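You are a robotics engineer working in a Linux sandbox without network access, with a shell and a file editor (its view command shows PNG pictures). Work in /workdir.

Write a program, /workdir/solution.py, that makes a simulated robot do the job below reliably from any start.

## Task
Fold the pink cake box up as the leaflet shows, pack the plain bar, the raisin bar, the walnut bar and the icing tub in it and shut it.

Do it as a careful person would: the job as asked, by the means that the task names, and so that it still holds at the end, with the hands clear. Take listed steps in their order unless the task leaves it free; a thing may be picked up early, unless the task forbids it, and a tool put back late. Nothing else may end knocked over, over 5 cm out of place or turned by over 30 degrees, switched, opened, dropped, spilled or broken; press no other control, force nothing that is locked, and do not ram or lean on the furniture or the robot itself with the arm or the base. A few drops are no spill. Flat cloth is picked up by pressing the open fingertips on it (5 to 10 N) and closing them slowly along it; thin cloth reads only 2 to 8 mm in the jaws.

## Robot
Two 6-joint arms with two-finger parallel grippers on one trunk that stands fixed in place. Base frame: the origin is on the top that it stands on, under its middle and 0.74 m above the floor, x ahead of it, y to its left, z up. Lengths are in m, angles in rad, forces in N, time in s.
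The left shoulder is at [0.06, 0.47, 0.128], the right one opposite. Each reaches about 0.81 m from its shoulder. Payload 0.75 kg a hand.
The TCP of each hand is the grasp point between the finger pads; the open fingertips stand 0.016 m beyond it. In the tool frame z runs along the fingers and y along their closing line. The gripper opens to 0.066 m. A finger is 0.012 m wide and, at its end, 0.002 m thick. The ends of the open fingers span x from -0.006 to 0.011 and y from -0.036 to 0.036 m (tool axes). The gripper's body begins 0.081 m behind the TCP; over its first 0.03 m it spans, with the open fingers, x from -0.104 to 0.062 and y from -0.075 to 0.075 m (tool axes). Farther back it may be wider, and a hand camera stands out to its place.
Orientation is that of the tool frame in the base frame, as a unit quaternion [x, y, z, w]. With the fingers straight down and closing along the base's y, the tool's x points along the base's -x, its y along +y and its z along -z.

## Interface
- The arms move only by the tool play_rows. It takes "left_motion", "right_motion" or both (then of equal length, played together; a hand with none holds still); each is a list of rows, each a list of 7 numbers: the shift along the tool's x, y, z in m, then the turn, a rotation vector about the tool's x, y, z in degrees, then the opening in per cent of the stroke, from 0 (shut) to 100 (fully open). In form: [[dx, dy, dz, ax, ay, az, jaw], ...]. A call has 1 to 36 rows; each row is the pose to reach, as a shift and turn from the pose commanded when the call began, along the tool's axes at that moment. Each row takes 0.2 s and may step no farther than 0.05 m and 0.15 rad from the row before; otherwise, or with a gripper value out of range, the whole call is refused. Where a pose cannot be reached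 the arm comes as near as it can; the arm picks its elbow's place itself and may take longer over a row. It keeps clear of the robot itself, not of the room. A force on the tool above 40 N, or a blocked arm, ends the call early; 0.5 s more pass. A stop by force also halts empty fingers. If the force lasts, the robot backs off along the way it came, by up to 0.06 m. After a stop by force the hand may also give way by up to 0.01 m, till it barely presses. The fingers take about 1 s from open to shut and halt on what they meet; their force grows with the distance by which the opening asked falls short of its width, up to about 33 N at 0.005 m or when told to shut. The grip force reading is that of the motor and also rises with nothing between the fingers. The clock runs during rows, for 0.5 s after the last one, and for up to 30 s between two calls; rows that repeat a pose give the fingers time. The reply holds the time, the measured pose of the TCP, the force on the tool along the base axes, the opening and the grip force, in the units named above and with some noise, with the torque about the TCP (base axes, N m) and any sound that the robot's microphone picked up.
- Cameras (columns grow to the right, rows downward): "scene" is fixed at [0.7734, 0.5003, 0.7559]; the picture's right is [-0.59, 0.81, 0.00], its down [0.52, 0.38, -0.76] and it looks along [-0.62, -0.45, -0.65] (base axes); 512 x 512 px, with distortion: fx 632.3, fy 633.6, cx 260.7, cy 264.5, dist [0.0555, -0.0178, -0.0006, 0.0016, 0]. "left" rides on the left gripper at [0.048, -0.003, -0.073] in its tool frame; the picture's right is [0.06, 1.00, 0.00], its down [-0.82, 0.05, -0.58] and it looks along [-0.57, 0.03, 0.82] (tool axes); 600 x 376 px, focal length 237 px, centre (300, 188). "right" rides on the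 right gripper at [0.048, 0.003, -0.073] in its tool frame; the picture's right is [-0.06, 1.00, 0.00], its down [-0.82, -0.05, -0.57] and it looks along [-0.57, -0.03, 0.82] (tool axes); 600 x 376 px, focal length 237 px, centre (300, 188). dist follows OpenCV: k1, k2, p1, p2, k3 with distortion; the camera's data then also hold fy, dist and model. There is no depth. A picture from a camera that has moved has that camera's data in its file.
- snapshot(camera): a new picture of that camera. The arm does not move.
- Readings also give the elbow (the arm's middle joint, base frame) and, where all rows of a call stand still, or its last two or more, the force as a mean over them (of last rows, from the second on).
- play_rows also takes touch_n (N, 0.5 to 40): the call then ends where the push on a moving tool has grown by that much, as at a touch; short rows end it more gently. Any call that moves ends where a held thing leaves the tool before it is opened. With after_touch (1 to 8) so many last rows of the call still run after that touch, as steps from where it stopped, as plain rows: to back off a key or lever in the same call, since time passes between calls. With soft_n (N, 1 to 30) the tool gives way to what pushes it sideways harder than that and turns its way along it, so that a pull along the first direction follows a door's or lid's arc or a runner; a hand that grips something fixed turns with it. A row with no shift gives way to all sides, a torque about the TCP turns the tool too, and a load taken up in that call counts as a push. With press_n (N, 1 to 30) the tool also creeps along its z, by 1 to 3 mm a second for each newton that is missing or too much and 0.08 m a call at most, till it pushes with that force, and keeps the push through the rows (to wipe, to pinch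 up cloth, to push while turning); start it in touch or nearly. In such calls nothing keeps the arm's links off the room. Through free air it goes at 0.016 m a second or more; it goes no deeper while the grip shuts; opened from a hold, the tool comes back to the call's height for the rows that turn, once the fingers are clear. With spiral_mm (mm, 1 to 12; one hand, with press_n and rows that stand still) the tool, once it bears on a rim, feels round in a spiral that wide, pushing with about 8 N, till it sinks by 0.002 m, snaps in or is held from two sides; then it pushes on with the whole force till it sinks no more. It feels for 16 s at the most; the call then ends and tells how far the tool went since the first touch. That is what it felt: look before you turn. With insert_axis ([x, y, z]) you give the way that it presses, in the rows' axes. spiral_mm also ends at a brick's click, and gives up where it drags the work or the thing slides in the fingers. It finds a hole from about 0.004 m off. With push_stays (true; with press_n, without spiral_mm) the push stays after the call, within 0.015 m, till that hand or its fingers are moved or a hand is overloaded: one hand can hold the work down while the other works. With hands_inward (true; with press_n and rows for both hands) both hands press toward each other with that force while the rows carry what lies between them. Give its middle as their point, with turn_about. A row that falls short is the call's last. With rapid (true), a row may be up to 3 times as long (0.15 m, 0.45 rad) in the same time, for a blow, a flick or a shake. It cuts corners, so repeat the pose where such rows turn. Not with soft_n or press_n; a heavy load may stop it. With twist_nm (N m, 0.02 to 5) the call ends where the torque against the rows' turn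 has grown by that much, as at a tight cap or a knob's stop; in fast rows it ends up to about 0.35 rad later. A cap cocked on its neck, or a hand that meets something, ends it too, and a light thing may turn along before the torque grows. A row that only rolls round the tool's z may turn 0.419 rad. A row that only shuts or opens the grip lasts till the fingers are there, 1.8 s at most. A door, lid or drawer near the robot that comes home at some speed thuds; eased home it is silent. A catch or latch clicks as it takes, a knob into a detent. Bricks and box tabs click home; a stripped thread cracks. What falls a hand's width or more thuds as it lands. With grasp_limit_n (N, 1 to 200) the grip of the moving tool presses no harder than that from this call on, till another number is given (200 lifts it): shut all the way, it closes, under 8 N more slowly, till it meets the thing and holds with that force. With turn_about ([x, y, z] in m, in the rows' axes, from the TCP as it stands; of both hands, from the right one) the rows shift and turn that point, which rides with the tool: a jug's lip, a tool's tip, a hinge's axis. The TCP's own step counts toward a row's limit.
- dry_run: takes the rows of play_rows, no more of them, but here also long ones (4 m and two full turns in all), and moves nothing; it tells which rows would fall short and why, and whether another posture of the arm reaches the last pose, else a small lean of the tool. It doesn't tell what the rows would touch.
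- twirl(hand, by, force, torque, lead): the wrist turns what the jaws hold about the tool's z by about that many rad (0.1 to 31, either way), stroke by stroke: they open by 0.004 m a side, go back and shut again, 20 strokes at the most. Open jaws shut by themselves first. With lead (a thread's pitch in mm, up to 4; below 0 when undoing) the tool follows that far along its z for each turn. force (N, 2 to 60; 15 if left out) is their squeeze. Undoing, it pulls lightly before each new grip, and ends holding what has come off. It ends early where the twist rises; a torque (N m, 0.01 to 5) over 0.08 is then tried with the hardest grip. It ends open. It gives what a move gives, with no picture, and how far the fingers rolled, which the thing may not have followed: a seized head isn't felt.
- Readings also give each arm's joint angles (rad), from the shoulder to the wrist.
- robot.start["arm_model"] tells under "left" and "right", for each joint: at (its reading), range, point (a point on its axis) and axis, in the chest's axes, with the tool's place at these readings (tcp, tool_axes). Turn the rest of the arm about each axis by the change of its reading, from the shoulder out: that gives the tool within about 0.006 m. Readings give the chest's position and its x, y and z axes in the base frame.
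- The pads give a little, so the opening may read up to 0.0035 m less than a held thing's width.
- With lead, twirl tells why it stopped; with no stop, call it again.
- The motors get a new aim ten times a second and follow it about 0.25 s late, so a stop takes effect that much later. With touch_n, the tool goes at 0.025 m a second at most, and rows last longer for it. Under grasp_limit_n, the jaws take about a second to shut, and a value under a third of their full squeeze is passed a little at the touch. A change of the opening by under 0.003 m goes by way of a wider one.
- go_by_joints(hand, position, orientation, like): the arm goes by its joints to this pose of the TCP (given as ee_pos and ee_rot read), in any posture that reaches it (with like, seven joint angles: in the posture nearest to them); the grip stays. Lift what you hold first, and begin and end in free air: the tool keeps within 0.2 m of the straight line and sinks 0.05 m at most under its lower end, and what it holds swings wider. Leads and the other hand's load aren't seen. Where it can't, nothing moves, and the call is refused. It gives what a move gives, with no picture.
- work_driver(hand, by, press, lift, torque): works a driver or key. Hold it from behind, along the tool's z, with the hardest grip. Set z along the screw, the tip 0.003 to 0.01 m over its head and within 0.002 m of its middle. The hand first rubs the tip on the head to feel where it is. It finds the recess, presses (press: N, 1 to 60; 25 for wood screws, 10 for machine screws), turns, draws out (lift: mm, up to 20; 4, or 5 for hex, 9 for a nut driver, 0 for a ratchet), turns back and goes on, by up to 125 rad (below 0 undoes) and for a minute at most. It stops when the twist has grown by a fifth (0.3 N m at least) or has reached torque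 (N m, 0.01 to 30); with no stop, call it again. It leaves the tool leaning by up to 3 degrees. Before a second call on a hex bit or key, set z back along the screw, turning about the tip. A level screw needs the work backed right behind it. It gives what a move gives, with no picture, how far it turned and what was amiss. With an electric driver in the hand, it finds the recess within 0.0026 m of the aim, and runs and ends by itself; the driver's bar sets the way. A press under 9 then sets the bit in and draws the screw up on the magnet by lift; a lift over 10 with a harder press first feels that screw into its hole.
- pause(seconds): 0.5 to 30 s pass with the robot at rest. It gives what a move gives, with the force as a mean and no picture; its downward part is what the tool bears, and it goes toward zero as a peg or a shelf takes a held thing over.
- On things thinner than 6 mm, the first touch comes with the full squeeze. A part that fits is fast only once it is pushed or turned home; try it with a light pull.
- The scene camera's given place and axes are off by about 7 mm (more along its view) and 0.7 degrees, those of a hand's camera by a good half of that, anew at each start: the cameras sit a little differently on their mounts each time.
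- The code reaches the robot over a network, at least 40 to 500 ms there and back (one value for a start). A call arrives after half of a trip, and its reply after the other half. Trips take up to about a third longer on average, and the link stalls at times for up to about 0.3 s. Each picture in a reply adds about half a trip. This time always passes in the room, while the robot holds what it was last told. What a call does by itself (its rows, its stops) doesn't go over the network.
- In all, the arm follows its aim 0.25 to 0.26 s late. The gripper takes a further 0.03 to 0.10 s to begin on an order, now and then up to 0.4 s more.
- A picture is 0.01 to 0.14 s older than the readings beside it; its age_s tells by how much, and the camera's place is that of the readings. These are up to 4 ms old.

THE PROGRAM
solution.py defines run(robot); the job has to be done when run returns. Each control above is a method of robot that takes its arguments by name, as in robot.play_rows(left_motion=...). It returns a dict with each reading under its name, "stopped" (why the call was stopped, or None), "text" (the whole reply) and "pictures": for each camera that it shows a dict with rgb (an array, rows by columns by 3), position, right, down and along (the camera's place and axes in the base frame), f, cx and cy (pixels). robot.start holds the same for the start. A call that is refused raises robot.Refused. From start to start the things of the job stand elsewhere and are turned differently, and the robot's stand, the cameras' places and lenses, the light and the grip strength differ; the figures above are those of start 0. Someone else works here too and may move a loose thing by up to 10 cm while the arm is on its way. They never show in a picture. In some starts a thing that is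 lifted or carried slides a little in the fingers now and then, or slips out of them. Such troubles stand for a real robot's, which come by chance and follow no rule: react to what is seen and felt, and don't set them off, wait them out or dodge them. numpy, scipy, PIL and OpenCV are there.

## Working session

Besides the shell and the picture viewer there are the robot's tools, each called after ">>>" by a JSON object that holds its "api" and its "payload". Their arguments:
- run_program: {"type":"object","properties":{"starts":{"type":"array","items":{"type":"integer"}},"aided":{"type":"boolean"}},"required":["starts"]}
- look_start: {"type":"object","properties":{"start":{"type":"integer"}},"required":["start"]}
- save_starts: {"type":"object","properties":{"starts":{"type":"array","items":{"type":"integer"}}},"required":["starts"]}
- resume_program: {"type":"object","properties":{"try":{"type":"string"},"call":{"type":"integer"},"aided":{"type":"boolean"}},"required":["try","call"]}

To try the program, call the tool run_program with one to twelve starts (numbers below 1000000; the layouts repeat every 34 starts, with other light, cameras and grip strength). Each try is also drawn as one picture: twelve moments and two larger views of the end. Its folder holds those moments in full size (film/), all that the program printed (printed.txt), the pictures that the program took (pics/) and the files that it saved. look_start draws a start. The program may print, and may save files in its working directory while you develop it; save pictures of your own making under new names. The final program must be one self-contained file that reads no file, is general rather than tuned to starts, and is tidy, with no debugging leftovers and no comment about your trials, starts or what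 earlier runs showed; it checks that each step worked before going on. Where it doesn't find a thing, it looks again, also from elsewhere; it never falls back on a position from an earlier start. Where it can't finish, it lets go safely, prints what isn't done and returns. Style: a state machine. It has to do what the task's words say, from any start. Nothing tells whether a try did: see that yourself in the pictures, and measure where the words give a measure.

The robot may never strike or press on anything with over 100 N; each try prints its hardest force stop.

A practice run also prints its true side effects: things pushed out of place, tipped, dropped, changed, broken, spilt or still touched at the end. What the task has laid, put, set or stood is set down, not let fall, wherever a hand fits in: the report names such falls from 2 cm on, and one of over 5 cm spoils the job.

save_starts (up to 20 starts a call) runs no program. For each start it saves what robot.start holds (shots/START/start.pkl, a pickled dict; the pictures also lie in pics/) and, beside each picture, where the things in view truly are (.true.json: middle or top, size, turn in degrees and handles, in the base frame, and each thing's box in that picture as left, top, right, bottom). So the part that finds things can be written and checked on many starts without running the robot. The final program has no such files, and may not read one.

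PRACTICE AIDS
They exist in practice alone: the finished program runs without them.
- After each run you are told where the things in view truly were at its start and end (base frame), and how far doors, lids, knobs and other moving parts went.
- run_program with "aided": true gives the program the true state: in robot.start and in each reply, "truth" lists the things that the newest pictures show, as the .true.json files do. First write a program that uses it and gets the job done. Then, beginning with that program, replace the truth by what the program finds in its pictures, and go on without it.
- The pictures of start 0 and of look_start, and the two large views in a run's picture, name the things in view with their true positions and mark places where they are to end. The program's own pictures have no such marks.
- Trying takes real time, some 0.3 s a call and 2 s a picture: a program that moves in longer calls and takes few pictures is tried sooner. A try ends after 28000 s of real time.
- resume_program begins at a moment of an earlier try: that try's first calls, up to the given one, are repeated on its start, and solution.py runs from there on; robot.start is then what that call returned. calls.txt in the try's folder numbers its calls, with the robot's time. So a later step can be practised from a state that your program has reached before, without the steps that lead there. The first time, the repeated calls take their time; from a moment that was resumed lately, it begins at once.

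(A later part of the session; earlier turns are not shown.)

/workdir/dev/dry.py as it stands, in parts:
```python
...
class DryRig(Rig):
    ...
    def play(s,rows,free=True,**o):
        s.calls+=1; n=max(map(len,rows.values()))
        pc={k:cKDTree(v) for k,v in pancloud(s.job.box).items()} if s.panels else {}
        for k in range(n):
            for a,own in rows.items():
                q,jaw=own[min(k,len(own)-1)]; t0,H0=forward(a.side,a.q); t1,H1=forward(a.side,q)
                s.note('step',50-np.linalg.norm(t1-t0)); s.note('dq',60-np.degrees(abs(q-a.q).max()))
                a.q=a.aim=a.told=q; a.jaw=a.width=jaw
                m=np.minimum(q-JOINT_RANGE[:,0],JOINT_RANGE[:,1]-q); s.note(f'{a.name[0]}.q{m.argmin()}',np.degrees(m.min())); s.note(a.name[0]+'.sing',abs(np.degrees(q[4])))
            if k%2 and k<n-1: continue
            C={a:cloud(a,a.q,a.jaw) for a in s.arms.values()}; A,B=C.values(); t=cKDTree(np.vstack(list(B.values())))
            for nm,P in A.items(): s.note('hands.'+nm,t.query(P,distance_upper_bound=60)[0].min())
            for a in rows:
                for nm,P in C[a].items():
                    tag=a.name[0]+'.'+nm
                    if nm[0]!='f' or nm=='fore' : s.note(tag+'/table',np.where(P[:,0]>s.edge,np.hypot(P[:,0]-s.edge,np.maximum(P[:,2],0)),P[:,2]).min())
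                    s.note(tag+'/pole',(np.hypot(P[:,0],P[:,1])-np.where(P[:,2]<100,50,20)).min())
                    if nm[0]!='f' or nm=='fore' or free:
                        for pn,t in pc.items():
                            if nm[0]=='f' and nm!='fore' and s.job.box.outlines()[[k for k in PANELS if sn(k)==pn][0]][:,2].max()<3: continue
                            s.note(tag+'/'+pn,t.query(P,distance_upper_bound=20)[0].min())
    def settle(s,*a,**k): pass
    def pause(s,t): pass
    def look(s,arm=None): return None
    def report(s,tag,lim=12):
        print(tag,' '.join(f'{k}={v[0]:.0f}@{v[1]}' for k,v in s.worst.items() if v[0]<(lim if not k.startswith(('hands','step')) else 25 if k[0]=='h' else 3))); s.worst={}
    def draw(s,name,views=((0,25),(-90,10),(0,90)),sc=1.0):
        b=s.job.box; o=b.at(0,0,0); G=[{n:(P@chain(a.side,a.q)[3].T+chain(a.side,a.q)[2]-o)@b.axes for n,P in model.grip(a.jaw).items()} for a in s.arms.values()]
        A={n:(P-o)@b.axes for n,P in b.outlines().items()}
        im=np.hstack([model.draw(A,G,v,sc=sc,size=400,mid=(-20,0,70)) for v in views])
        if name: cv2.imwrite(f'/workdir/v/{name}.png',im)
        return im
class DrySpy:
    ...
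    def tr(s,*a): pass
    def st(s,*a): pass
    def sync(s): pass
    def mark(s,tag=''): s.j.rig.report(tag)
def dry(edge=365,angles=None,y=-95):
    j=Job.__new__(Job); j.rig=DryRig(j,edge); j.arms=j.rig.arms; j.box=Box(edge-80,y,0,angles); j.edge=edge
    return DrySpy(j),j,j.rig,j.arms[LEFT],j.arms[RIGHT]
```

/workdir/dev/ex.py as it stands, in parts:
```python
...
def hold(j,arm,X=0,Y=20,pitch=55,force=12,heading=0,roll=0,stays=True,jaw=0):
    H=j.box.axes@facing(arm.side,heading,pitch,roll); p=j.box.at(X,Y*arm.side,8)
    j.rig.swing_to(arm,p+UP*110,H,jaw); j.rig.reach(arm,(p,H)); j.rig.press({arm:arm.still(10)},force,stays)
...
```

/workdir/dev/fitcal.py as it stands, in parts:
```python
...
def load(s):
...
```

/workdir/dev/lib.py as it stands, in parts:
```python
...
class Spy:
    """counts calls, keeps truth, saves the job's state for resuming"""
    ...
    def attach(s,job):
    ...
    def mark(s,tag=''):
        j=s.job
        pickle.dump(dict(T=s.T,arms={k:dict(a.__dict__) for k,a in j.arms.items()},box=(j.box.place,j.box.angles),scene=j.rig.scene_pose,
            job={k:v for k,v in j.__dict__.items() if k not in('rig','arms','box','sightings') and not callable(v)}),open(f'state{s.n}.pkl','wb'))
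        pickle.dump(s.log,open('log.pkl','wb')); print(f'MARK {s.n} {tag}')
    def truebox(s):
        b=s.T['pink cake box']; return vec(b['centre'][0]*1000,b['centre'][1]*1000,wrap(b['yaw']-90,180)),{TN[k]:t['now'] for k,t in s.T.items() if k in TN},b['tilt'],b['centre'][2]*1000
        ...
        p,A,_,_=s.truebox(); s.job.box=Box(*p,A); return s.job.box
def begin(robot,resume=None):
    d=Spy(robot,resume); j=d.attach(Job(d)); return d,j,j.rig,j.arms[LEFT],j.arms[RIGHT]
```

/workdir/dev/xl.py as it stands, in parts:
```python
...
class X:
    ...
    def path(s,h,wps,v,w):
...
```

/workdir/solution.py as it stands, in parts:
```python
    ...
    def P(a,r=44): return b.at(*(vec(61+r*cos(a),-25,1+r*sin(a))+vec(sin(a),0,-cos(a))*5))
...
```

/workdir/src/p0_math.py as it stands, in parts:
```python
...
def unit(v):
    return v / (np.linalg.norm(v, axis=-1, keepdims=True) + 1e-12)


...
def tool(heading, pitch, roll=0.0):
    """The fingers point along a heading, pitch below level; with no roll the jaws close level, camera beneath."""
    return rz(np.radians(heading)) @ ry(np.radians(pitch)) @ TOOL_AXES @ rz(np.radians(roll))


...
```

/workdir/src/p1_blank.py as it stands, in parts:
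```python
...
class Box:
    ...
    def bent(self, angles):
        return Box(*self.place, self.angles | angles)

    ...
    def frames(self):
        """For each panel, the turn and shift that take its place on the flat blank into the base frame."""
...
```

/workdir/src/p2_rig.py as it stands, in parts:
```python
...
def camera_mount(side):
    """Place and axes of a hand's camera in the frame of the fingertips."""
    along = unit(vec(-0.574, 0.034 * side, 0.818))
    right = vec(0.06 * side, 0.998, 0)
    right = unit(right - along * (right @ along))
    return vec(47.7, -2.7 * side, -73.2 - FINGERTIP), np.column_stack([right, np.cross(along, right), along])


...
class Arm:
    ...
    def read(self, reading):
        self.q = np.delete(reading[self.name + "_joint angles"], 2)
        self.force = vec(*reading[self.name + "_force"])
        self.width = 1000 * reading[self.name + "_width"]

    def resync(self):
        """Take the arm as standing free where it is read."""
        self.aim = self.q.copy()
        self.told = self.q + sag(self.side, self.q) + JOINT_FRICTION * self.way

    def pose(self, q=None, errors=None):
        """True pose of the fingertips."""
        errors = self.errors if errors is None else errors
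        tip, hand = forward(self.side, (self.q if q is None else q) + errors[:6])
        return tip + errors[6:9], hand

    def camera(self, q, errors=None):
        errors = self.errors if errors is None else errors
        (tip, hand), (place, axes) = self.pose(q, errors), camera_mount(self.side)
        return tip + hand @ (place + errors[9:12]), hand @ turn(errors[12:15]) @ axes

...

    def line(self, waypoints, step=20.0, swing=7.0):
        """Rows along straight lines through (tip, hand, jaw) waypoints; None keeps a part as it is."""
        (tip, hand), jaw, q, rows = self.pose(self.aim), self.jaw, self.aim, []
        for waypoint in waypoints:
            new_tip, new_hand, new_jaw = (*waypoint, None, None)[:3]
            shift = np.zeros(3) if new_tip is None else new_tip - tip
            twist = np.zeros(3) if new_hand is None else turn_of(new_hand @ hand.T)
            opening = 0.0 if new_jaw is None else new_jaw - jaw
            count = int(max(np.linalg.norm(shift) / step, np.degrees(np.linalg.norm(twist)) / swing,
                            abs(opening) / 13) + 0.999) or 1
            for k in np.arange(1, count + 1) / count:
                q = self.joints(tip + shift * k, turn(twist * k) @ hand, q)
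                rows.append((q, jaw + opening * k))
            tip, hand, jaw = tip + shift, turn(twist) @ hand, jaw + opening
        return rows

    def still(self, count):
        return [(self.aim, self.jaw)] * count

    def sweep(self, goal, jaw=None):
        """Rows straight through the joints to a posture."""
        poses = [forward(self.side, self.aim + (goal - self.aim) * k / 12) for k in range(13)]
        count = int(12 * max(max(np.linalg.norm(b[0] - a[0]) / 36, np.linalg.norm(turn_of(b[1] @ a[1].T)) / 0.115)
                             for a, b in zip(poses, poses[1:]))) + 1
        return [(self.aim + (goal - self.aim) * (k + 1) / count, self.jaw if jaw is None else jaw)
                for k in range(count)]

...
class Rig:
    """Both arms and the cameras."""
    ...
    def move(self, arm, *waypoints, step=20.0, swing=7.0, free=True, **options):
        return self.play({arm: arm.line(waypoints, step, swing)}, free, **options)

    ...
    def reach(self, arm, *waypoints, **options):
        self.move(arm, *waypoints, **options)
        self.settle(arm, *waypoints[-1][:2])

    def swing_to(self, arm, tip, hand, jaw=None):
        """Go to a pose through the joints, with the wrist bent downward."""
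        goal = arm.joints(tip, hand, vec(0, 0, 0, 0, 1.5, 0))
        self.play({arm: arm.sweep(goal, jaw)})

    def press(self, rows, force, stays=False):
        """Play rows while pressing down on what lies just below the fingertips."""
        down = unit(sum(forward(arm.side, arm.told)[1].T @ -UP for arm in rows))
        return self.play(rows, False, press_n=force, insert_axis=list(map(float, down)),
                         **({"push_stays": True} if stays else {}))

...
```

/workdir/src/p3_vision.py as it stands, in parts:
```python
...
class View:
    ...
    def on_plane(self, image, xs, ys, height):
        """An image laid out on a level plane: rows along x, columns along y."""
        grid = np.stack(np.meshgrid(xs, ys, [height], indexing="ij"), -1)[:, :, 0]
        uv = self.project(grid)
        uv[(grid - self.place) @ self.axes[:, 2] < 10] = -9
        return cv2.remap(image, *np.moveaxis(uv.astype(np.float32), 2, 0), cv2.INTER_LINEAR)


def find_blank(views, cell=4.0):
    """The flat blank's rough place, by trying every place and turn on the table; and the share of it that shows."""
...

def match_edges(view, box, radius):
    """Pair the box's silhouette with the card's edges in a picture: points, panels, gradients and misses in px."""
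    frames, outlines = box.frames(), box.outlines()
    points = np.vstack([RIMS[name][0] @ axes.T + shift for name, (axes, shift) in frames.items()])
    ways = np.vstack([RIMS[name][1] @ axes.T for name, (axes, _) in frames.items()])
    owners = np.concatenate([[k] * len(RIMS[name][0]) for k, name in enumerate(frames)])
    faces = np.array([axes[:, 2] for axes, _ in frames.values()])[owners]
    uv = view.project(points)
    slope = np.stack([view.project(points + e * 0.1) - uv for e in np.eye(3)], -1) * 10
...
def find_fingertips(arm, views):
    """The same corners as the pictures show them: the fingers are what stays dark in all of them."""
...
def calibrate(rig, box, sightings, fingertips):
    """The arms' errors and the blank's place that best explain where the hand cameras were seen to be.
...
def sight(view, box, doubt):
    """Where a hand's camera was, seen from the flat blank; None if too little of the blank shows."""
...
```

>>> {"api": "resume_program", "payload": {"try": "019_start18", "call": 54, "aided": true}}

```text
start 18: the program ran to its end; ended at 208 s after 18 calls; force stops 0; side effects: cake box is still touched; picture: runs/022_start18/film.png
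truly, at the start (base frame, m): pink cake box middle [0.25, -0.026, 0.001], turned 84.0 degrees; plain bar middle [0.277, 0.312, 0.02], turned 93.0 degrees; pink cake box inside top [0.246, -0.026, 0.002], turned 84.0 degrees; raisin bar middle [0.205, 0.324, 0.02], turned 85.0 degrees; walnut bar middle [0.133, 0.312, 0.02], turned 94.0 degrees; icing tub middle [0.064, 0.317, 0.021], turned 90.0 degrees; small cutting board middle [0.172, 0.317, 0.005], turned 90.0 degrees; pink cake box right inner wall middle [0.268, 0.158, 0.001], turned to 0.0 degrees (shut 90.0, open 0.0); pink cake box right wall top middle [0.265, 0.128, 0.001], turned to 0.0 degrees (shut 90.0, open 0.0); pink cake box left inner wall middle [0.231, -0.211, 0.001], turned to 0.0 degrees (shut 90.0, open 0.0); pink cake box left front ear middle [0.325, -0.155, 0.001], turned to -0.0 degrees (shut 90.0, open 0.0); pink cake box right outer wall middle [0.262, 0.097, 0.001], turned to 0.0 degrees (shut 90.0, open 0.0); pink cake box left wall top middle [0.234, -0.181, 0.001], turned to 0.0 degrees (shut 90.0, open 0.0); pink cake box right front ear middle [0.349, 0.085, 0.001], turned to -0.0 degrees (shut 90.0, open 0.0); pink cake box right back ear middle [0.174, 0.102, 0.001], turned to 0.0 degrees (shut 90.0, open 0.0); pink cake box left outer wall middle [0.237, -0.15, 0.001], turned to 0.0 degrees (shut 90.0, open 0.0)
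truly, at the end (base frame, m): pink cake box middle [0.282, -0.088, 0.001], turned 87.0 degrees; plain bar middle [0.277, 0.312, 0.02], turned 93.0 degrees; pink cake box inside top [0.278, -0.088, 0.002], turned 87.0 degrees; raisin bar middle [0.205, 0.324, 0.02], turned 85.0 degrees; walnut bar middle [0.133, 0.312, 0.02], turned 94.0 degrees; icing tub middle [0.064, 0.317, 0.021], turned 90.0 degrees; pink cake box front wall middle [0.354, -0.092, 0.027], turned to 66.4 degrees (shut 90.0, open 0.0); pink cake box right outer wall middle [0.288, 0.036, 0.001], turned to 0.0 degrees (shut 90.0, open 0.0); pink cake box back wall middle [0.192, -0.083, 0.001], turned to 0.0 degrees (shut 90.0, open 0.0); pink cake box left front ear middle [0.347, -0.212, 0.026], turned to 0.0 degrees (shut 90.0, open 0.0); pink cake box right wall top middle [0.29, 0.067, 0.001], turned to 0.5 degrees (shut 90.0, open 0.0); pink cake box right back ear middle [0.2, 0.037, 0.001], turned to 0.0 degrees (shut 90.0, open 0.0); pink cake box right front ear middle [0.36, 0.028, 0.026], turned to 0.0 degrees (shut 90.0, open 0.0); pink cake box right inner wall middle [0.292, 0.097, 0.001], turned to -0.0 degrees (shut 90.0, open 0.0); pink cake box left outer wall middle [0.275, -0.212, 0.001], turned to 0.0 degrees (shut 90.0, open 0.0); pink cake box left wall top middle [0.273, -0.243, 0.001], turned to 0.4 degrees (shut 90.0, open 0.0)
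truly, parts that move: pink cake box right inner wall turns from 90 (shut) to 0 (open) degrees: 0 at the start, 0 to 0 on the way, -0 at the end; pink cake box right wall top turns from 90 (shut) to 0 (open) degrees: 0 at the start, 0 to 0.5 on the way, 0.5 at the end; pink cake box left inner wall turns from 90 (shut) to 0 (open) degrees: 0 at the start, 0 to 0 on the way, -0 at the end; pink cake box left front ear turns from 90 (shut) to 0 (open) degrees: -0 at the start, -0 to -0 on the way, 0 at the end; pink cake box right outer wall turns from 90 (shut) to 0 (open) degrees: 0 at the start, 0 to 0 on the way, 0 at the end; pink cake box left wall top turns from 90 (shut) to 0 (open) degrees: 0 at the start, 0 to 0.4 on the way, 0.4 at the end; pink cake box right front ear turns from 90 (shut) to 0 (open) degrees: -0 at the start, -0 to -0 on the way, 0 at the end; pink cake box right back ear turns from 90 (shut) to 0 (open) degrees: 0 at the start, 0 to 0 on the way, 0 at the end
[58] 100 box[282. -88.  -3.] front=89
[58]  r tip[ 63.3 -29.5  46.3] F[ 6.6  2.5 -1.1] w0
[59] rest quick box[282. -88.  -3.] front=43
[60] 100 box[282. -88.  -3.] front=90
[61] rest quick2 box[282. -88.  -3.] front=46
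[62] 100 box[282. -88.  -3.] front=90
[62]  r tip[ 62.6 -28.4  47.8] F[ 5.7  3.1 -0.8] w0
[63]  r tip[ 61.3 -28.3  48.2] F[ 4.1  1.5 -0.6] w0
[64] rest 5s box[282. -88.  -3.] front=52
[65] 100 box[282. -88.  -3.] front=92
[65]  r tip[ 61.1 -28.8  46.9] F[ 5.9  3.5 -0.2] w0
[66]  r tip[ 59.5 -27.7  50.5] F[ 3.1  0.3 -0.6] w0
[67] rest 30s box[282. -88.  -3.] front=54
[68] 125 box[282. -88.  -3.] front=111
[69] rest quick box[282. -88.  -3.] front=58
[70] 125 box[282. -88.  -3.] front=113
[72] rest 20s box[282. -88.  -3.] front=66
```

```bash
cd /workdir
cat dev/t_edge.py; cd dev; python3 t_edge.py 2>&1 | tail -36
```

```text
from lib import *
ims=[]
for i in range(34):
    d=pickle.load(open(f'/workdir/shots/{i}/start.pkl','rb'))
    b=[x for x in json.load(open(f'/workdir/shots/{i}/pics/000_scene.true.json'))['things'] if x['name']=='pink cake box'][0]
    v=View(d['pictures']['scene']); box=Box(b['centre'][0]*1000,b['centre'][1]*1000,b['yaw']-90)
    b0,_=find_blank([v]); v.place=v.place+np.r_[(box.place-b0.place)[:2],0]
    fit_box([v],box,(8,5,3,3),camera_sd=(7,.012))
    xs,ys=np.arange(-300,500,2.),np.arange(-450,450,2.)
    t=v.on_plane(v.table,xs,ys,0)>.5
    t=cv2.morphologyEx(t.astype(np.uint8),cv2.MORPH_OPEN,np.ones((5,5)))
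    pts=np.array([(ys[k],xs[np.nonzero(t[:,k])[0].max()]) for k in range(len(ys)) if t[:,k].any()])
    best=max(((np.sum(abs(pts[:,1]-a-np.tan(np.radians(s))*(pts[:,0]+95))<3),a,s) for a in np.arange(280,480,1.) for s in np.arange(-15,15,.5)))
    print(i,[float(x) for x in best],end=' | ' if i%4<3 else '\n')
    im=cv2.resize(v.on_plane(np.ascontiguousarray(v.rgb[...,::-1]),xs,ys,0),None,fx=.55,fy=.55,interpolation=cv2.INTER_AREA); ims.append(im)
cv2.imwrite('/workdir/v/a.png',np.vstack([np.hstack(ims[k:k+5]) for k in(0,10,20,29)]))
0 [352.0, 366.0, -0.5] | 1 [366.0, 372.0, 0.0] | 2 [302.0, 361.0, -0.5] | 3 [318.0, 354.0, 0.0]
4 [335.0, 314.0, 0.5] | 5 [369.0, 354.0, 0.0] | 6 [433.0, 352.0, 0.0] | 7 [315.0, 350.0, 0.0]
8 [435.0, 318.0, 0.0] | 9 [328.0, 364.0, 0.0] | 10 [416.0, 317.0, -0.5] | 11 [368.0, 352.0, 0.0]
12 [389.0, 306.0, 0.0] | 13 [333.0, 354.0, -0.5] | 14 [358.0, 354.0, 0.0] | 15 [323.0, 314.0, 0.0]
16 [356.0, 360.0, 0.5] | 17 [334.0, 351.0, -0.5] | 18 [294.0, 365.0, 0.5] | 19 [361.0, 310.0, 0.0]
20 [355.0, 364.0, 0.0] | 21 [308.0, 360.0, 0.5] | 22 [374.0, 363.0, -0.5] | 23 [218.0, 354.0, 0.0]
24 [251.0, 312.0, 0.0] | 25 [321.0, 358.0, 0.0] | 26 [315.0, 363.0, 0.5] | 27 [316.0, 368.0, -1.0]
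28 [422.0, 360.0, 0.0] | 29 [337.0, 352.0, 0.0] | 30 [243.0, 361.0, -0.5] | 31 [371.0, 360.0, 0.0]
32 [325.0, 325.0, -0.5] | 33 [300.0, 360.0, 0.5] | 
```

```bash
cd /workdir; python3 - <<'E'
import json,numpy as np
edge=[366,372,361,354,314,354,352,350,318,364,317,352,306,354,354,314,360,351,365,310,364,360,363,354,312,358,363,368,360,352,361,360,325,360]
for i in range(34):
    T={x['name']:x for x in json.load(open(f'shots/{i}/pics/000_scene.true.json'))['things']}
    b=T['pink cake box']; bo=T.get('small cutting board')
    s=f"{i} e{edge[i]} box({b['centre'][0]*1e3:.0f},{b['centre'][1]*1e3:.0f},{b['yaw']-90:.0f})"
    if bo:
        a=np.radians(bo['yaw']); u=np.array([np.cos(a),np.sin(a)]); v=np.array([-u[1],u[0]]); c=np.array(bo['centre'][:2])*1e3
        C=np.array([c+u*90*p+v*140*q for p in(1,-1) for q in(1,-1)]); C=C[np.argsort(C[:,1])][:2]
        s+=f" board({c[0]:.0f},{c[1]:.0f},{bo['yaw']-90:.0f}) near {C.round().astype(int).tolist()}"
    s+=' '+' '.join(f"{n[0]}({T[n]['centre'][0]*1e3:.0f},{T[n]['centre'][1]*1e3:.0f},{T[n]['yaw']-90:.0f})" for n in('plain bar','icing tub') if n in T)
    print(s)
E
```

```text
0 e366 box(171,-36,30) board(150,301,4) near [[17, 201], [296, 221]] p(255,303,7) i(42,294,4)
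1 e372 box(206,-42,-22) board(153,285,-6) near [[283, 181], [4, 210]] p(257,269,-3) i(46,296,-6)
2 e361 box(237,-65,-4) board(124,266,-6) near [[254, 162], [-25, 191]] p(228,250,-3) i(17,277,-6)
3 e354 box(204,-44,-19) board(155,292,-8) near [[281, 183], [4, 222]] p(258,271,-5) i(48,307,-8)
4 e314 box(184,-81,-19) p(242,265,9) i(30,246,6)
5 e354 box(189,-84,18) board(103,305,0) near [[243, 215], [-37, 215]] p(208,300,3) i(-5,306,0)
6 e352 box(185,-140,17) board(127,297,1) near [[-11, 205], [269, 209]] p(232,295,4) i(19,295,1)
7 e350 box(229,-129,-13) p(249,244,-10) i(43,297,-13)
8 e318 box(171,-114,-8) p(224,305,18) i(17,252,15)
9 e364 box(242,-75,-17) board(165,310,-4) near [[298, 210], [19, 230]] p(269,298,-1) i(57,318,-4)
10 e317 box(156,-143,7) board(114,270,-22) near [[210, 134], [-50, 239]] p(210,226,-19) i(14,310,-22)
11 e352 box(197,-42,15) board(172,293,-4) near [[305, 193], [26, 213]] p(277,281,-1) i(65,301,-4)
12 e306 box(168,-125,-5) board(102,278,5) near [[-30, 176], [249, 201]] p(207,283,8) i(-6,268,5)
13 e354 box(193,-41,-22) board(128,293,-12) near [[246, 176], [-28, 234]] p(229,267,-9) i(22,316,-12)
14 e354 box(195,-48,-6) board(162,299,-4) near [[295, 199], [16, 219]] p(266,288,-1) i(54,306,-4)
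15 e314 box(151,-134,2) board(119,291,-12) near [[237, 174], [-37, 232]] p(220,264,-9) i(13,314,-12)
16 e360 box(225,-61,-6) board(168,281,-12) near [[286, 164], [12, 222]] p(270,255,-9) i(62,303,-12)
17 e351 box(176,-56,-26) board(112,301,0) near [[252, 211], [-28, 211]] p(217,297,3) i(4,301,0)
18 e365 box(250,-26,-6) board(172,317,0) near [[312, 227], [32, 227]] p(277,312,3) i(64,317,0)
19 e310 box(138,-133,15) board(132,271,3) near [[-3, 174], [277, 188]] p(237,271,6) i(24,265,3)
20 e364 box(198,-93,34) p(284,305,10) i(72,284,7)
21 e360 box(243,-42,-17) p(221,234,-14) i(19,300,-17)
22 e363 box(188,-152,-9) board(148,285,7) near [[20, 179], [298, 213]] p(252,292,10) i(40,272,7)
23 e354 box(247,-73,14) p(248,256,-8) i(40,301,-11)
24 e312 box(177,-124,1) board(125,270,10) near [[3, 157], [279, 206]] p(229,284,13) i(18,250,10)
25 e358 box(198,-34,-33) p(207,276,-5)
26 e363 box(246,-83,-8) board(179,309,-2) near [[316, 214], [36, 224]] p(284,300,1) i(71,312,-2)
27 e368 box(207,-75,39) board(103,273,-9) near [[227, 162], [-49, 206]] p(206,252,-6) i(-4,290,-9)
28 e360 box(214,-50,2) board(137,279,12) near [[19, 162], [293, 220]] p(241,295,15) i(31,257,12)
29 e352 box(231,-125,-23) board(138,269,-26) near [[224, 127], [-27, 249]] p(229,218,-23) i(41,317,-26)
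30 e361 box(244,-124,10) board(167,265,-8) near [[293, 156], [16, 195]] p(270,245,-5) i(60,281,-8)
31 e360 box(224,-109,-13) board(120,292,-10) near [[242, 179], [-34, 228]] p(222,269,-7) i(14,311,-10)
32 e325 box(147,-31,18) p(205,285,3) i(-8,289,0)
33 e360 box(199,-48,26) board(148,294,-11) near [[268, 179], [-7, 232]] p(250,269,-8) i(42,315,-11)
```

```bash
cd /workdir; cat > src/p4_job.py <<'E'


# ---------------------------------------------------------------- the job

SURVEY = ((0, 88, 0, 330), (0, 70, 0, 210), (20, 75, 70, 260), (10, 55, 90, 220), (35, 55, 0, 260), (-15, 50, 0, 280),
          (-10, 60, -80, 230), (0, 80, -90, 200))
PARKED = vec(0.2, -0.45, 1.75, 0, 1.7, 0)
WORK_Y, WORK_OVERHANG = -95.0, 68.0


def facing(side, heading, pitch, roll=0.0):
    """A tool that points from its arm's side toward the other; headings above 0 turn it toward the robot."""
    return tool(-side * (90 + heading), pitch, -side * roll)


def ramp(x, xs, ys):
    return float(np.interp(x, xs, ys))


class Job:
    def __init__(self, robot):
        self.rig = Rig(robot)
        self.arms = self.rig.arms
        self.box = self.edge = None

    # ------------------------------------------------------------ moves in the frame of the box

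    def station(self, side, point, attitude, jaw=0.0, panel="floor", angles=None, finger=None):
        """A waypoint in a panel's frame, y toward the arm's side; with finger, the point is the fingertip that way."""
        axes, shift = self.box.bent(angles or {}).frames()[panel]
        hand, tip = facing(side, *attitude), vec(point[0], side * point[1], point[2] - HALF_CARD * (panel == "floor"))
        if finger is not None:
            tip -= hand[:, 1] * np.sign(hand[:, 1] @ (vec(*finger) * (1, side, 1))) * jaw / 2
        return axes @ tip + shift, axes @ hand, jaw

    def enter(self, side, waypoint, offset=(0, 0, 90)):
        """Swing to a place beside a waypoint, and go straight in from there."""
        tip, hand, jaw = waypoint
        self.rig.swing_to(self.arms[side], tip + self.box.axes @ (vec(*offset) * (1, side, 1)), hand, jaw)
        self.rig.reach(self.arms[side], waypoint)

    def follow(self, side, waypoints, step=7.0, swing=5.0):
        """Go through waypoints in touch with the card."""
        return self.rig.move(self.arms[side], *waypoints, step=step, swing=swing, free=False)

    def leave(self, side, *offsets, jaw=None):
        """Draw a hand off by offsets, the first one slowly."""
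        arm = self.arms[side]
        arm.resync()
        tips = [arm.pose()[0] + self.box.axes @ (vec(*offset) * (1, side, 1)) for offset in offsets]
        rows = arm.line([(tips[0], None, jaw)], 8)
        self.rig.play({arm: rows + arm.line([(tip,) for tip in tips[1:]], 25, after=rows)})

    def park(self, *sides):
        self.rig.play({self.arms[s]: self.arms[s].sweep(PARKED, STROKE) for s in sides})

    def hold(self, side, x, y, attitude=(0, 50, 0), force=16):
        """Pin the card to the table with the shut fingertips."""
        arm = self.arms[side]
        self.enter(side, self.station(side, (x, y, 8), attitude), (0, 20, 100))
        self.rig.press({arm: arm.still(10)}, force, stays=True)

    def release(self, side):
        self.leave(side, (0, 0, 25), (0, 20, 110))

    def aim_camera(self, arm, target, hand, distance):
        """Swing a hand to where its camera sees a point just beyond the fingertips."""
        place = hand @ camera_mount(arm.side)[0]
        self.rig.swing_to(arm, target + unit(place) * distance - place, hand, STROKE)

    def observe(self):
        pass

    def note(self, *words):
        pass

    # ------------------------------------------------------------ the steps

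    def find(self):
        self.park(*SIDES)
        self.box, share = find_blank([self.rig.look()])

    def survey(self):
        """Learn each arm's errors from pictures of the flat blank."""
        sightings, fingertips, seen_from = [], {}, []
        for side in SIDES:
            arm, views = self.arms[side], []
            for heading, pitch, roll, distance in SURVEY:
                target = vec(max(self.box.place[0] - 10, 200), max(self.box.place[1], -60), 0)
                self.aim_camera(arm, target, facing(side, heading, pitch, roll), distance)
                views.append(self.rig.look(arm))
                seen = sight(views[-1], self.box, 1.0 if sum(s[0] is arm for s in sightings) < 3 else 0.5)
                if seen:
                    sightings.append(seen)
                    self.box, _ = calibrate(self.rig, self.box, sightings, fingertips)
            rays = find_fingertips(arm, views)
            if rays is not None:
                fingertips[arm] = rays
            seen_from += views
            self.park(side)
        self.box, misses = calibrate(self.rig, self.box, sightings, fingertips)
        for view in seen_from:
            view.place, view.axes = view.arm.camera(view.q)
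        self.edge = find_table_edge(seen_from)
        self.note("survey", np.linalg.norm(misses[:6 * len(sightings)].reshape(-1, 6), axis=1), misses[6 * len(sightings):], self.edge)

    def drag(self):
        """Slide the blank with both hands till its front wall hangs over the table's edge."""
        start, arms = self.box.place, list(self.arms.values())
        way = vec(self.edge - WORK_OVERHANG, WORK_Y, 0) - start
        for side in SIDES:
            self.enter(side, (self.box.at(0, 122 * side, 7), facing(side, 0, 70), 0))
        self.rig.press({arm: arm.still(8) for arm in arms}, 5)
        count = int(max(np.hypot(*way[:2]) / 6, abs(way[2]) / 2)) + 2
        self.rig.press({arm: arm.line([(Box(*(start + way * (k + 1) / count)).at(0, 122 * arm.side, 7),)
                                       for k in range(count)], 50) for arm in arms}, 5)
        self.box = Box(*(start + way))
        for side in SIDES:
            self.release(side)

    def back_wall(self):
        """Tip the blank over the table's edge, slip a finger under the back wall, raise it, grip it and overbend it."""
        self.enter(RIGHT, self.station(RIGHT, (104, 25, 6), (10, 60, 0)))
        self.follow(RIGHT, [self.station(RIGHT, (101, 25, -14), (10, 60, 0))], 2)
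        self.note("seesaw")

        def spatula(angle):
            radius, y = ramp(angle, (15, 50), (66, 40)), ramp(angle, (0, 15, 50), (84, 82, 68))
            attitude = (ramp(angle, (15, 55), (0, -30)), ramp(angle, (5, 50), (30, 0)), SPATULA_ROLL)
            return self.station(LEFT, (-61 - radius, y, -1), attitude, 60, "back", {"back": angle}, (0, 0, -1))

        self.enter(LEFT, self.station(LEFT, (-127, 165, 5), (0, 30, SPATULA_ROLL), 60, finger=(0, 0, -1)))
        self.follow(LEFT, [self.station(LEFT, (-127, 84, 5), (0, 30, SPATULA_ROLL), 60, finger=(0, 0, -1))], 10)
        self.note("under")
        self.leave(RIGHT, (0, 0, 16), (0, 0, 60))
        self.hold(RIGHT, 22, 40)
        self.note("held")
        self.follow(LEFT, [spatula(angle) for angle in range(10, 71, 10)])
        self.note("raised", {"back": 65})

        def grip(angle, jaw):
            return self.station(LEFT, (-101, 68, 0), (-30, 0, SPATULA_ROLL), jaw, "back", {"back": angle})

        self.follow(LEFT, [grip(72, 4), grip(72, 0), grip(72, 0), grip(72, 0)])
        self.note("gripped")
        self.release(RIGHT)
        self.park(RIGHT)
        self.follow(LEFT, [grip(angle, 0) for angle in np.linspace(80, 134, 7)])
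        self.note("over", {"back": 130})
        self.rig.pause(6)
        self.note("paused")
        self.follow(LEFT, [grip(angle, 0) for angle in np.linspace(125, 80, 6)] + [grip(80, 30)])
        self.note("opened", {"back": 78})
        self.leave(LEFT, (0, 30, 10), (-10, 90, 50))
        self.park(LEFT)

    def front_wall(self):
        """Come up under the front wall where it hangs over the edge, and push it over."""
        self.hold(LEFT, -8, 45, (0, 45, HOLD_ROLL))

        def push(angle):
            radius = ramp(angle, (10, 90), (52, 44))
            point = (61 + radius * cos(angle) + 5 * sin(angle), 25, 1 + radius * sin(angle) - 5 * cos(angle))
            return self.station(RIGHT, point, (50, ramp(angle, (90, 160), (40, 52)), 0))

        self.enter(RIGHT, self.station(RIGHT, (135, 25, -18), (50, 40, 0)))
        self.follow(RIGHT, [self.station(RIGHT, (114, 25, -14), (50, 40, 0))] + [push(a) for a in range(10, 166, 15)])
        self.note("over", {"front": 145})
        self.rig.pause(5)
        self.note("paused")
        self.follow(RIGHT, [push(a) for a in range(150, 59, -15)])
        self.note("rest", {"front": 82})
        self.leave(RIGHT, (15, 10, 10), (30, 30, 80))


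SPATULA_ROLL = 90
HOLD_ROLL = 90
E
python3 - <<'E'
import re
p='/workdir/src/p2_rig.py'; s=open(p).read()
s=s.replace('''    def line(self, waypoints, step=20.0, swing=7.0):
        """Rows along straight lines through (tip, hand, jaw) waypoints; None keeps a part as it is."""
        (tip, hand), jaw, q, rows = self.pose(self.aim), self.jaw, self.aim, []
''','''    def line(self, waypoints, step=20.0, swing=7.0, after=None):
        """Rows along straight lines through (tip, hand, jaw) waypoints; None keeps a part as it is."""
        q, jaw = after[-1] if after else (self.aim, self.jaw)
        (tip, hand), rows = self.pose(q), []
''')
open(p,'w').write(s)
p='/workdir/src/p3_vision.py'; s=open(p).read()
s=s.replace('''def match_edges(''','''def find_table_edge(views):
    """The x at which the table's top ends in front."""
    xs, ys = np.arange(240, 460, 1.0), np.arange(-420, 420, 2.0)
    votes = 0
    for view in views:
        table = view.on_plane(view.table, xs, ys, 0)
        other = view.on_plane(1 - np.maximum(view.table, view.card), xs, ys, 0)
        inside, beyond = (ndimage.uniform_filter1d(a, 16, 0) for a in (table, other))
        votes = votes + (inside[:-16] * beyond[16:]).sum(1)
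    return float(xs[np.argmax(votes) + 8] - 0.5)


def match_edges(''')
open(p,'w').write(s)
p='/workdir/dev/lib.py'; s=open(p).read()
s=s.replace('''def begin(robot,resume=None):
    d=Spy(robot,resume); j=d.attach(Job(d)); return''','''class DevJob(Job):
    def note(s,tag,*more):
        d=s.rig.robot; more=[m for m in more if not isinstance(m,dict)]
        if more: print(tag,*more); return
        if s.pics: s.rig.look()
        d.tr(tag)
        for a in s.arms.values():
            if a.pose()[0][2]<170: d.st(a,'   ')
        if s.marks: d.mark('',True)
    pics=marks=False
    def observe(s): s.rig.look(); s.rig.robot.sync()
def gauge(d,j):
    off=j.box.place-d.truebox()[0]; print('gauge',off)
    for a in j.arms.values(): a.errors[6:8]-=off[:2]
    j.edge-=off[0]; d.sync()
def begin(robot,resume=None):
    d=Spy(robot,resume); j=d.attach(DevJob(d)); return''')
s=s.replace("def mark(s,tag=''):","def mark(s,tag='',quiet=False):").replace("; print(f'MARK {s.n} {tag}')","; quiet or print(f'MARK {s.n} {tag}')")
s=s.replace("k not in('rig','arms','box','sightings')","k not in('rig','arms','box','sightings','pics','marks')")
open(p,'w').write(s)
p='/workdir/dev/dry.py'; s=open(p).read()
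s=s[:s.index('def dry(')]+'''class DryJob(Job):
    def note(s,tag,A=None):
        if A: s.box=s.box.bent(A)
        s.rig.report(tag)
        if tag in s.show: s.ims.append(s.rig.draw(None))
def dry(edge=365,angles=None,y=-95,show=()):
    j=DryJob.__new__(DryJob); j.rig=DryRig(j,edge); j.arms=j.rig.arms; j.box=Box(edge-WORK_OVERHANG,y,0,angles); j.edge=edge; j.show=show; j.ims=[]
    return j
def save(j): cv2.imwrite('/workdir/v/a.png',np.vstack(j.ims))
'''
s=s.replace("                    if nm[0]!='f' or nm=='fore' or free:","                    s.note(tag+'/base',(np.hypot(P[:,0]-60,P[:,1]-470*a.side)-np.where(P[:,2]<25,105,np.where(P[:,2]<170,62,0))).min() if nm!='fore' else 99)\n                    s.note(tag+'/items',np.hypot(np.maximum(150-P[:,1],0),np.maximum(P[:,2]-np.where(P[:,1]>185,31,10),0)).min())\n                    if nm[0]!='f' or nm=='fore' or free:")
s=s.replace("    def settle(s,*a,**k): pass","    def settle(s,*a,**k): pass\n    def press(s,rows,force,stays=False): return s.play(rows,False)")
open(p,'w').write(s)
E
cat > dev/t_dry.py <<'E'
from dry import *
import lib
print(facing(LEFT,0,0,90)[:,0],facing(RIGHT,0,0,90)[:,0])
for edge in(306,372):
    j=dry(edge,show=('under','raised','over'))
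    j.back_wall(); j.note('end'); j.front_wall(); j.note('end')
    if edge==306: save(j)
E
cd dev; time python3 t_dry.py
```

```text
[-1. -0. -0.] [-1.  0. -0.]
seesaw 
under l.sing=2@4 l.f+/items=11@5 l.rail/items=0@5
held 
raised l.rail/table=6@11 l.d405/table=-8@11 l.d405/items=0@11 l.d405/in+=1@11 l.q5=10@11
gripped l.q5=11@12 l.rail/wing+=2@12 l.d405/table=-12@12 l.d405/items=0@12 l.d405/in+=2@12 l.cam/wing+=1@12
over dq=-290@15 l.q5=-3@15 l.rail/table=-3@15 l.rail/wing+=1@15 l.cam/wing+=7@15 l.d405/table=-20@15 l.d405/items=0@15 l.d405/in+=0@15 l.rail/top+=2@15 l.rail/in+=0@15 l.rail/out+=4@15
paused 
opened l.rail/table=5@16 l.rail/wing+=1@16 l.rail/out+=9@16 l.rail/top+=5@16 l.rail/in+=3@16 l.cam/wing+=0@16 l.d405/table=-19@16 l.d405/items=0@16 l.d405/in+=0@16 l.q5=-3@16
end l.q5=-3@17 l.sing=1@18 l.f+/back=11@17 l.f+/lid=11@17 l.f+/be+=11@17 l.f+/wing+=11@17 l.rail/wing+=9@17 l.cam/wing+=1@17 l.d405/table=-7@17 l.d405/items=0@17 l.d405/in+=8@17
over l.cam/wing+=4@20 l.cam/lid=10@20 l.cam/be+=6@20
paused 
rest 
end 
seesaw 
under l.f+/items=11@5 l.rail/items=0@5
held 
raised l.q3=0@11 l.rail/table=6@11 l.d405/table=-8@11 l.d405/items=0@11 l.d405/in+=1@11
gripped l.rail/wing+=2@12 l.d405/table=-12@12 l.d405/items=0@12 l.d405/in+=2@12 l.cam/wing+=1@12
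over l.rail/table=-3@15 l.rail/wing+=1@15 l.cam/wing+=7@15 l.d405/table=-20@15 l.d405/items=0@15 l.d405/in+=0@15 l.rail/top+=2@15 l.rail/in+=0@15 l.rail/out+=4@15
paused 
opened l.rail/table=5@16 l.rail/wing+=1@16 l.rail/out+=9@16 l.rail/top+=5@16 l.rail/in+=3@16 l.cam/wing+=0@16 l.d405/table=-19@16 l.d405/items=0@16 l.d405/in+=1@16
end l.f+/back=11@17 l.f+/lid=11@17 l.f+/be+=11@17 l.f+/wing+=11@17 l.rail/wing+=9@17 l.cam/wing+=1@17 l.d405/table=-7@17 l.d405/items=0@17 l.d405/in+=8@17
over l.cam/wing+=4@20 l.cam/lid=10@20 l.cam/be+=6@20
paused 
rest 
end 
real	0m47.023s
user	0m46.527s
sys	0m0.284s
```

```bash
cd /workdir; sed -i 's/^SPATULA_ROLL = 90/SPATULA_ROLL = -90/; s/(-127, 165, 5)/(-129, 140, 5)/' src/p4_job.py; cd dev; sed -i 's/j.front_wall(); j.note(.end.)//; s/^print.*//' t_dry.py; time python3 t_dry.py
```

```text
seesaw 
under l.sing=1@4 l.rail/items=4@5 l.d405/pole=8@6
held 
raised l.rail/table=5@11
gripped l.rail/wing+=2@12 l.d405/wing+=1@12 l.mount/wing+=2@12
over l.rail/table=-4@15 l.rail/wing+=2@15 l.d405/wing+=4@15 l.mount/wing+=11@15 l.rail/out+=5@15 l.rail/top+=1@15 l.rail/in+=0@15 l.cam/in+=11@15
paused 
opened l.rail/table=3@16 l.rail/wing+=3@16 l.rail/out+=9@16 l.rail/top+=6@16 l.rail/in+=2@16 l.d405/wing+=1@16 l.mount/wing+=0@16
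end l.sing=0@18 l.f-/back=11@17 l.f-/lid=12@17 l.f-/be+=11@17 l.f-/wing+=11@17 l.rail/wing+=10@17 l.d405/wing+=1@17 l.mount/wing+=5@17
seesaw 
under l.sing=0@4 l.rail/items=4@5
held 
raised l.rail/table=5@11
gripped l.rail/wing+=2@12 l.d405/wing+=1@12 l.mount/wing+=2@12
over l.rail/table=-4@15 l.rail/wing+=2@15 l.d405/wing+=4@15 l.mount/wing+=11@15 l.rail/out+=5@15 l.rail/top+=1@15 l.rail/in+=0@15 l.cam/in+=11@15
paused 
opened l.rail/table=3@16 l.rail/wing+=2@16 l.rail/out+=9@16 l.rail/top+=6@16 l.rail/in+=2@16 l.d405/wing+=1@16 l.mount/wing+=0@16
end l.sing=2@18 l.f-/back=11@17 l.f-/lid=12@17 l.f-/be+=11@17 l.f-/wing+=11@17 l.rail/wing+=10@17 l.d405/wing+=1@17 l.mount/wing+=5@17
real	0m29.041s
user	0m28.974s
sys	0m0.228s
```

View /workdir/v/a.png

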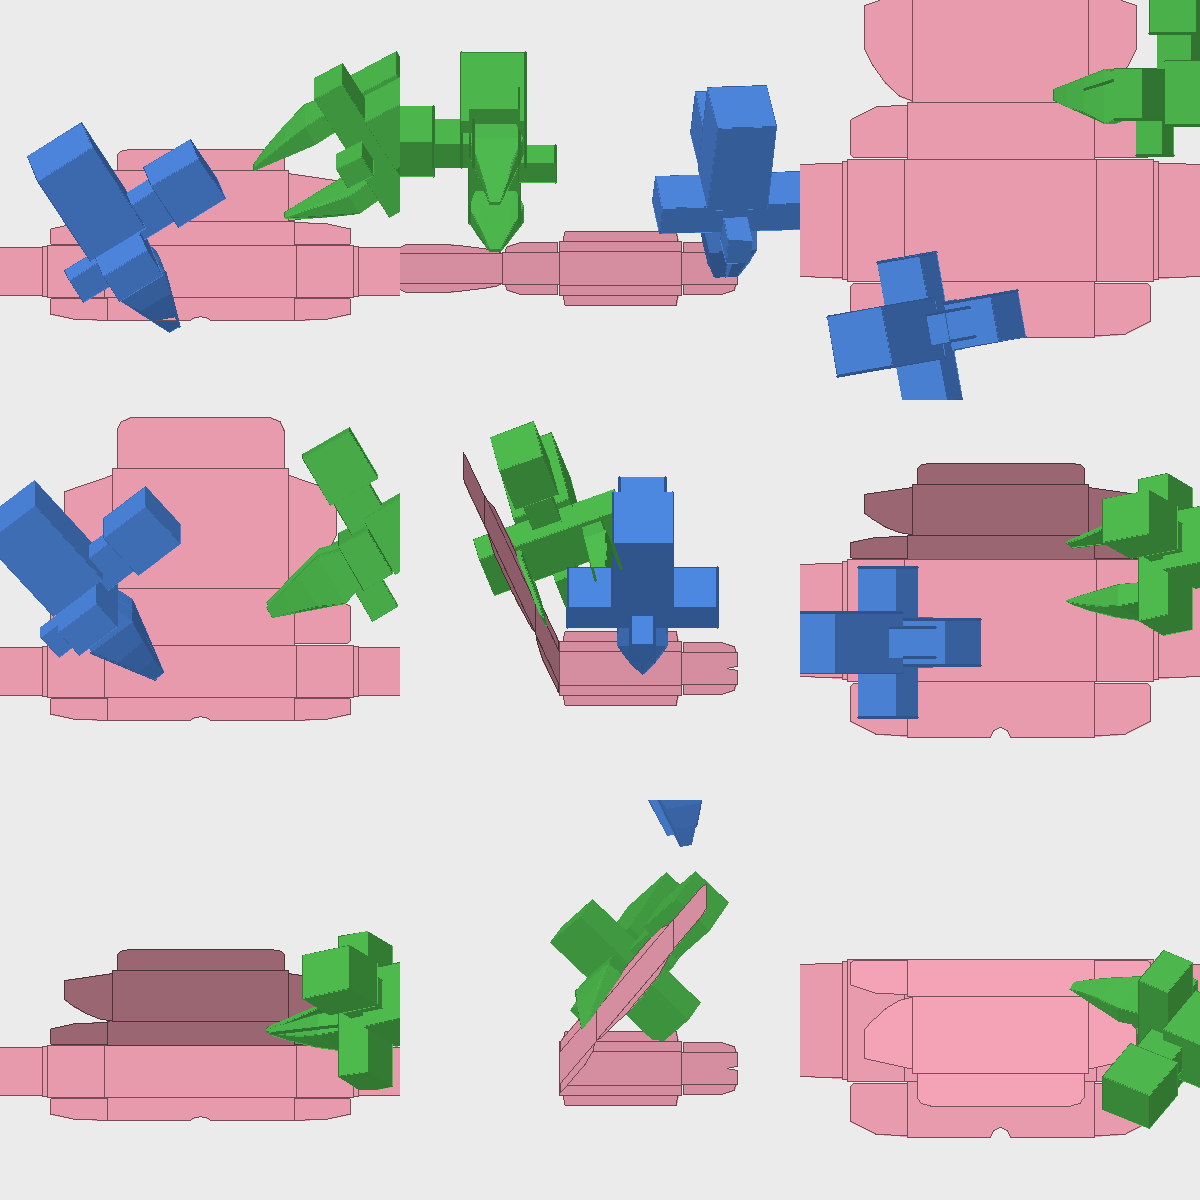

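```bash
cd /workdir; python3 - <<'E'
p='/workdir/src/p4_job.py'; s=open(p).read()
a=s.index('        def spatula(angle):'); b=s.index('    def front_wall')
s=s[:a]+'''        def spatula(wall, lid=0.0, jaw=60.0):
            point = (ramp(wall, (10, 50), (-128, -138)), ramp(wall, (10, 50), (82, 68)), -1)
            attitude = (ramp(wall, (15, 55), (0, -20)), ramp(wall, (5, 55), (30, 0)), -90)
            return self.station(LEFT, point, attitude, jaw, "lid", {"back": wall, "lid": lid}, (0, 0, -1))

        self.enter(LEFT, self.station(LEFT, (-129, 140, 5), (0, 30, -90), 60, finger=(0, 0, -1)))
        self.follow(LEFT, [self.station(LEFT, (-128, 84, 5), (0, 30, -90), 60, finger=(0, 0, -1))], 10)
        self.note("under")
        self.leave(RIGHT, (0, 0, 16), (0, 0, 60))
        self.hold(RIGHT, 28, -15, (30, 52, 0), 18)
        self.note("held")
        self.follow(LEFT, [spatula(angle) for angle in range(10, 71, 10)])
        self.note("raised", {"back": 65})
        self.follow(LEFT, [spatula(72, 0, 4)] + [spatula(72, 0, 0)] * 4)
        self.note("gripped")
        self.follow(LEFT, [spatula(angle, 72 - angle, 0) for angle in np.linspace(80, 156, 8)])
        self.note("over", {"back": 148, "lid": -76})
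        self.rig.pause(6)
        self.note("paused")
        self.follow(LEFT, [spatula(angle, ramp(angle, (82, 156), (-35, -84)), 0) for angle in np.linspace(146, 82, 6)]
                    + [spatula(82, -35, 40)])
        self.note("opened", {"back": 82, "lid": -40})
        self.leave(LEFT, (0, 35, 10), (0, 80, 50))
        self.release(RIGHT)
        self.park(*SIDES)
        self.note("done")

'''+s[b:]
s=s.replace("self.hold(LEFT, -8, 45, (0, 45, HOLD_ROLL))","self.hold(LEFT, -15, 40, (0, 56, 0))").replace("\n\nSPATULA_ROLL = -90\nHOLD_ROLL = 90\n","")
open(p,'w').write(s)
E
cd dev; cat > t_dry.py <<'E'
from dry import *
for edge in(306,372):
    j=dry(edge,show=('over',))
    j.back_wall(); j.front_wall(); j.note('end')
    if edge==306: save(j)
E
python3 t_dry.py; cd ..; cat > solution.py <<'E'
import sys; sys.path.insert(0,'/workdir/dev')
from lib import *
def run(robot):
    d,j,rig,L,R=begin(robot)
    j.find(); j.survey(); gauge(d,j); d.mark('surveyed')
    j.drag(); j.park(*SIDES); j.observe(); d.tr(); d.mark('dragged')
    j.pics=j.marks=True
    j.back_wall(); j.observe(); d.mark('back'); j.front_wall(); j.release(LEFT); j.park(*SIDES); j.observe(); d.tr(); d.mark('front')
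E
```

```text
seesaw 
under l.sing=1@4 l.rail/items=4@5 l.d405/pole=8@6
held 
raised l.rail/table=9@11
gripped 
over l.cam/table=11@13 l.cam/in+=9@13
paused 
opened 
done l.sing=2@17 l.f-/lid=0@15 l.f-/wing+=0@15
over l.rail/wing+=0@19 l.rail/lid=9@19 hands.d405=9@23
paused 
rest hands.d405=14@24
end 
seesaw 
under l.sing=0@4 l.rail/items=4@5
held 
raised l.rail/table=9@11
gripped 
over l.cam/table=11@13 l.cam/in+=9@13
paused 
opened 
done l.sing=1@17 l.f-/lid=0@15 l.f-/wing+=0@15
over l.rail/wing+=0@19 l.rail/lid=9@19 hands.d405=9@23
paused 
rest hands.d405=14@24
end 
```

View /workdir/v/a.png

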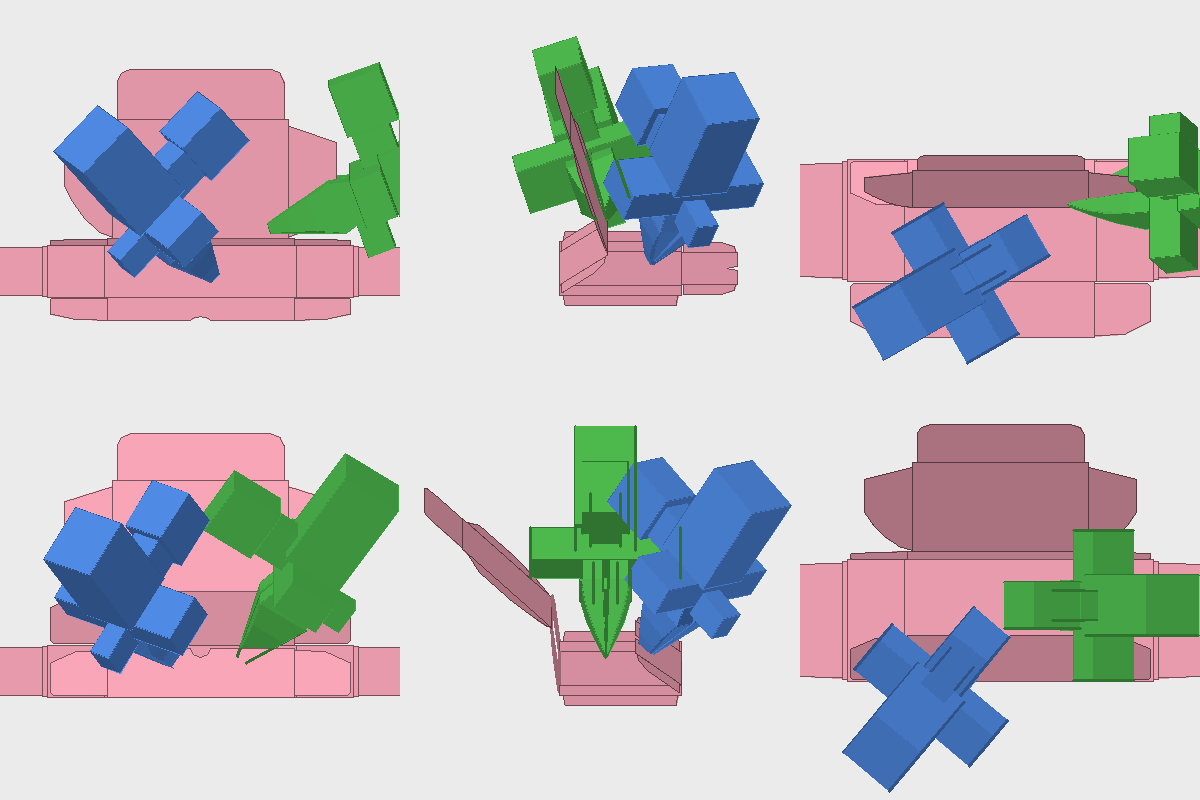

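```bash
cd /workdir; python3 - <<'E'
p='/workdir/src/p4_job.py'; s=open(p).read()
s=s.replace("self.hold(LEFT, -15, 40, (0, 56, 0))","self.hold(LEFT, -16, 62, (15, 56, 0))")
s=s.replace("self.leave(LEFT, (0, 35, 10), (0, 80, 50))","self.leave(LEFT, (-8, 35, 8), (-18, 80, 18), (-18, 90, 70))")
s=s.replace("+ [spatula(82, -35, 40)])","+ [self.station(LEFT, (-138, 68, 0), (-20, 0, -90), 40, \"lid\", {\"back\": 82, \"lid\": -35})])")
open(p,'w').write(s)
E
cd dev; python3 t_dry.py | head -13
```

```text
seesaw 
under l.sing=1@4 l.rail/items=4@5 l.d405/pole=8@6
held 
raised l.rail/table=9@11
gripped 
over l.cam/table=11@13 l.cam/in+=9@13
paused 
opened 
done l.sing=1@17
over 
paused 
rest 
end 
```

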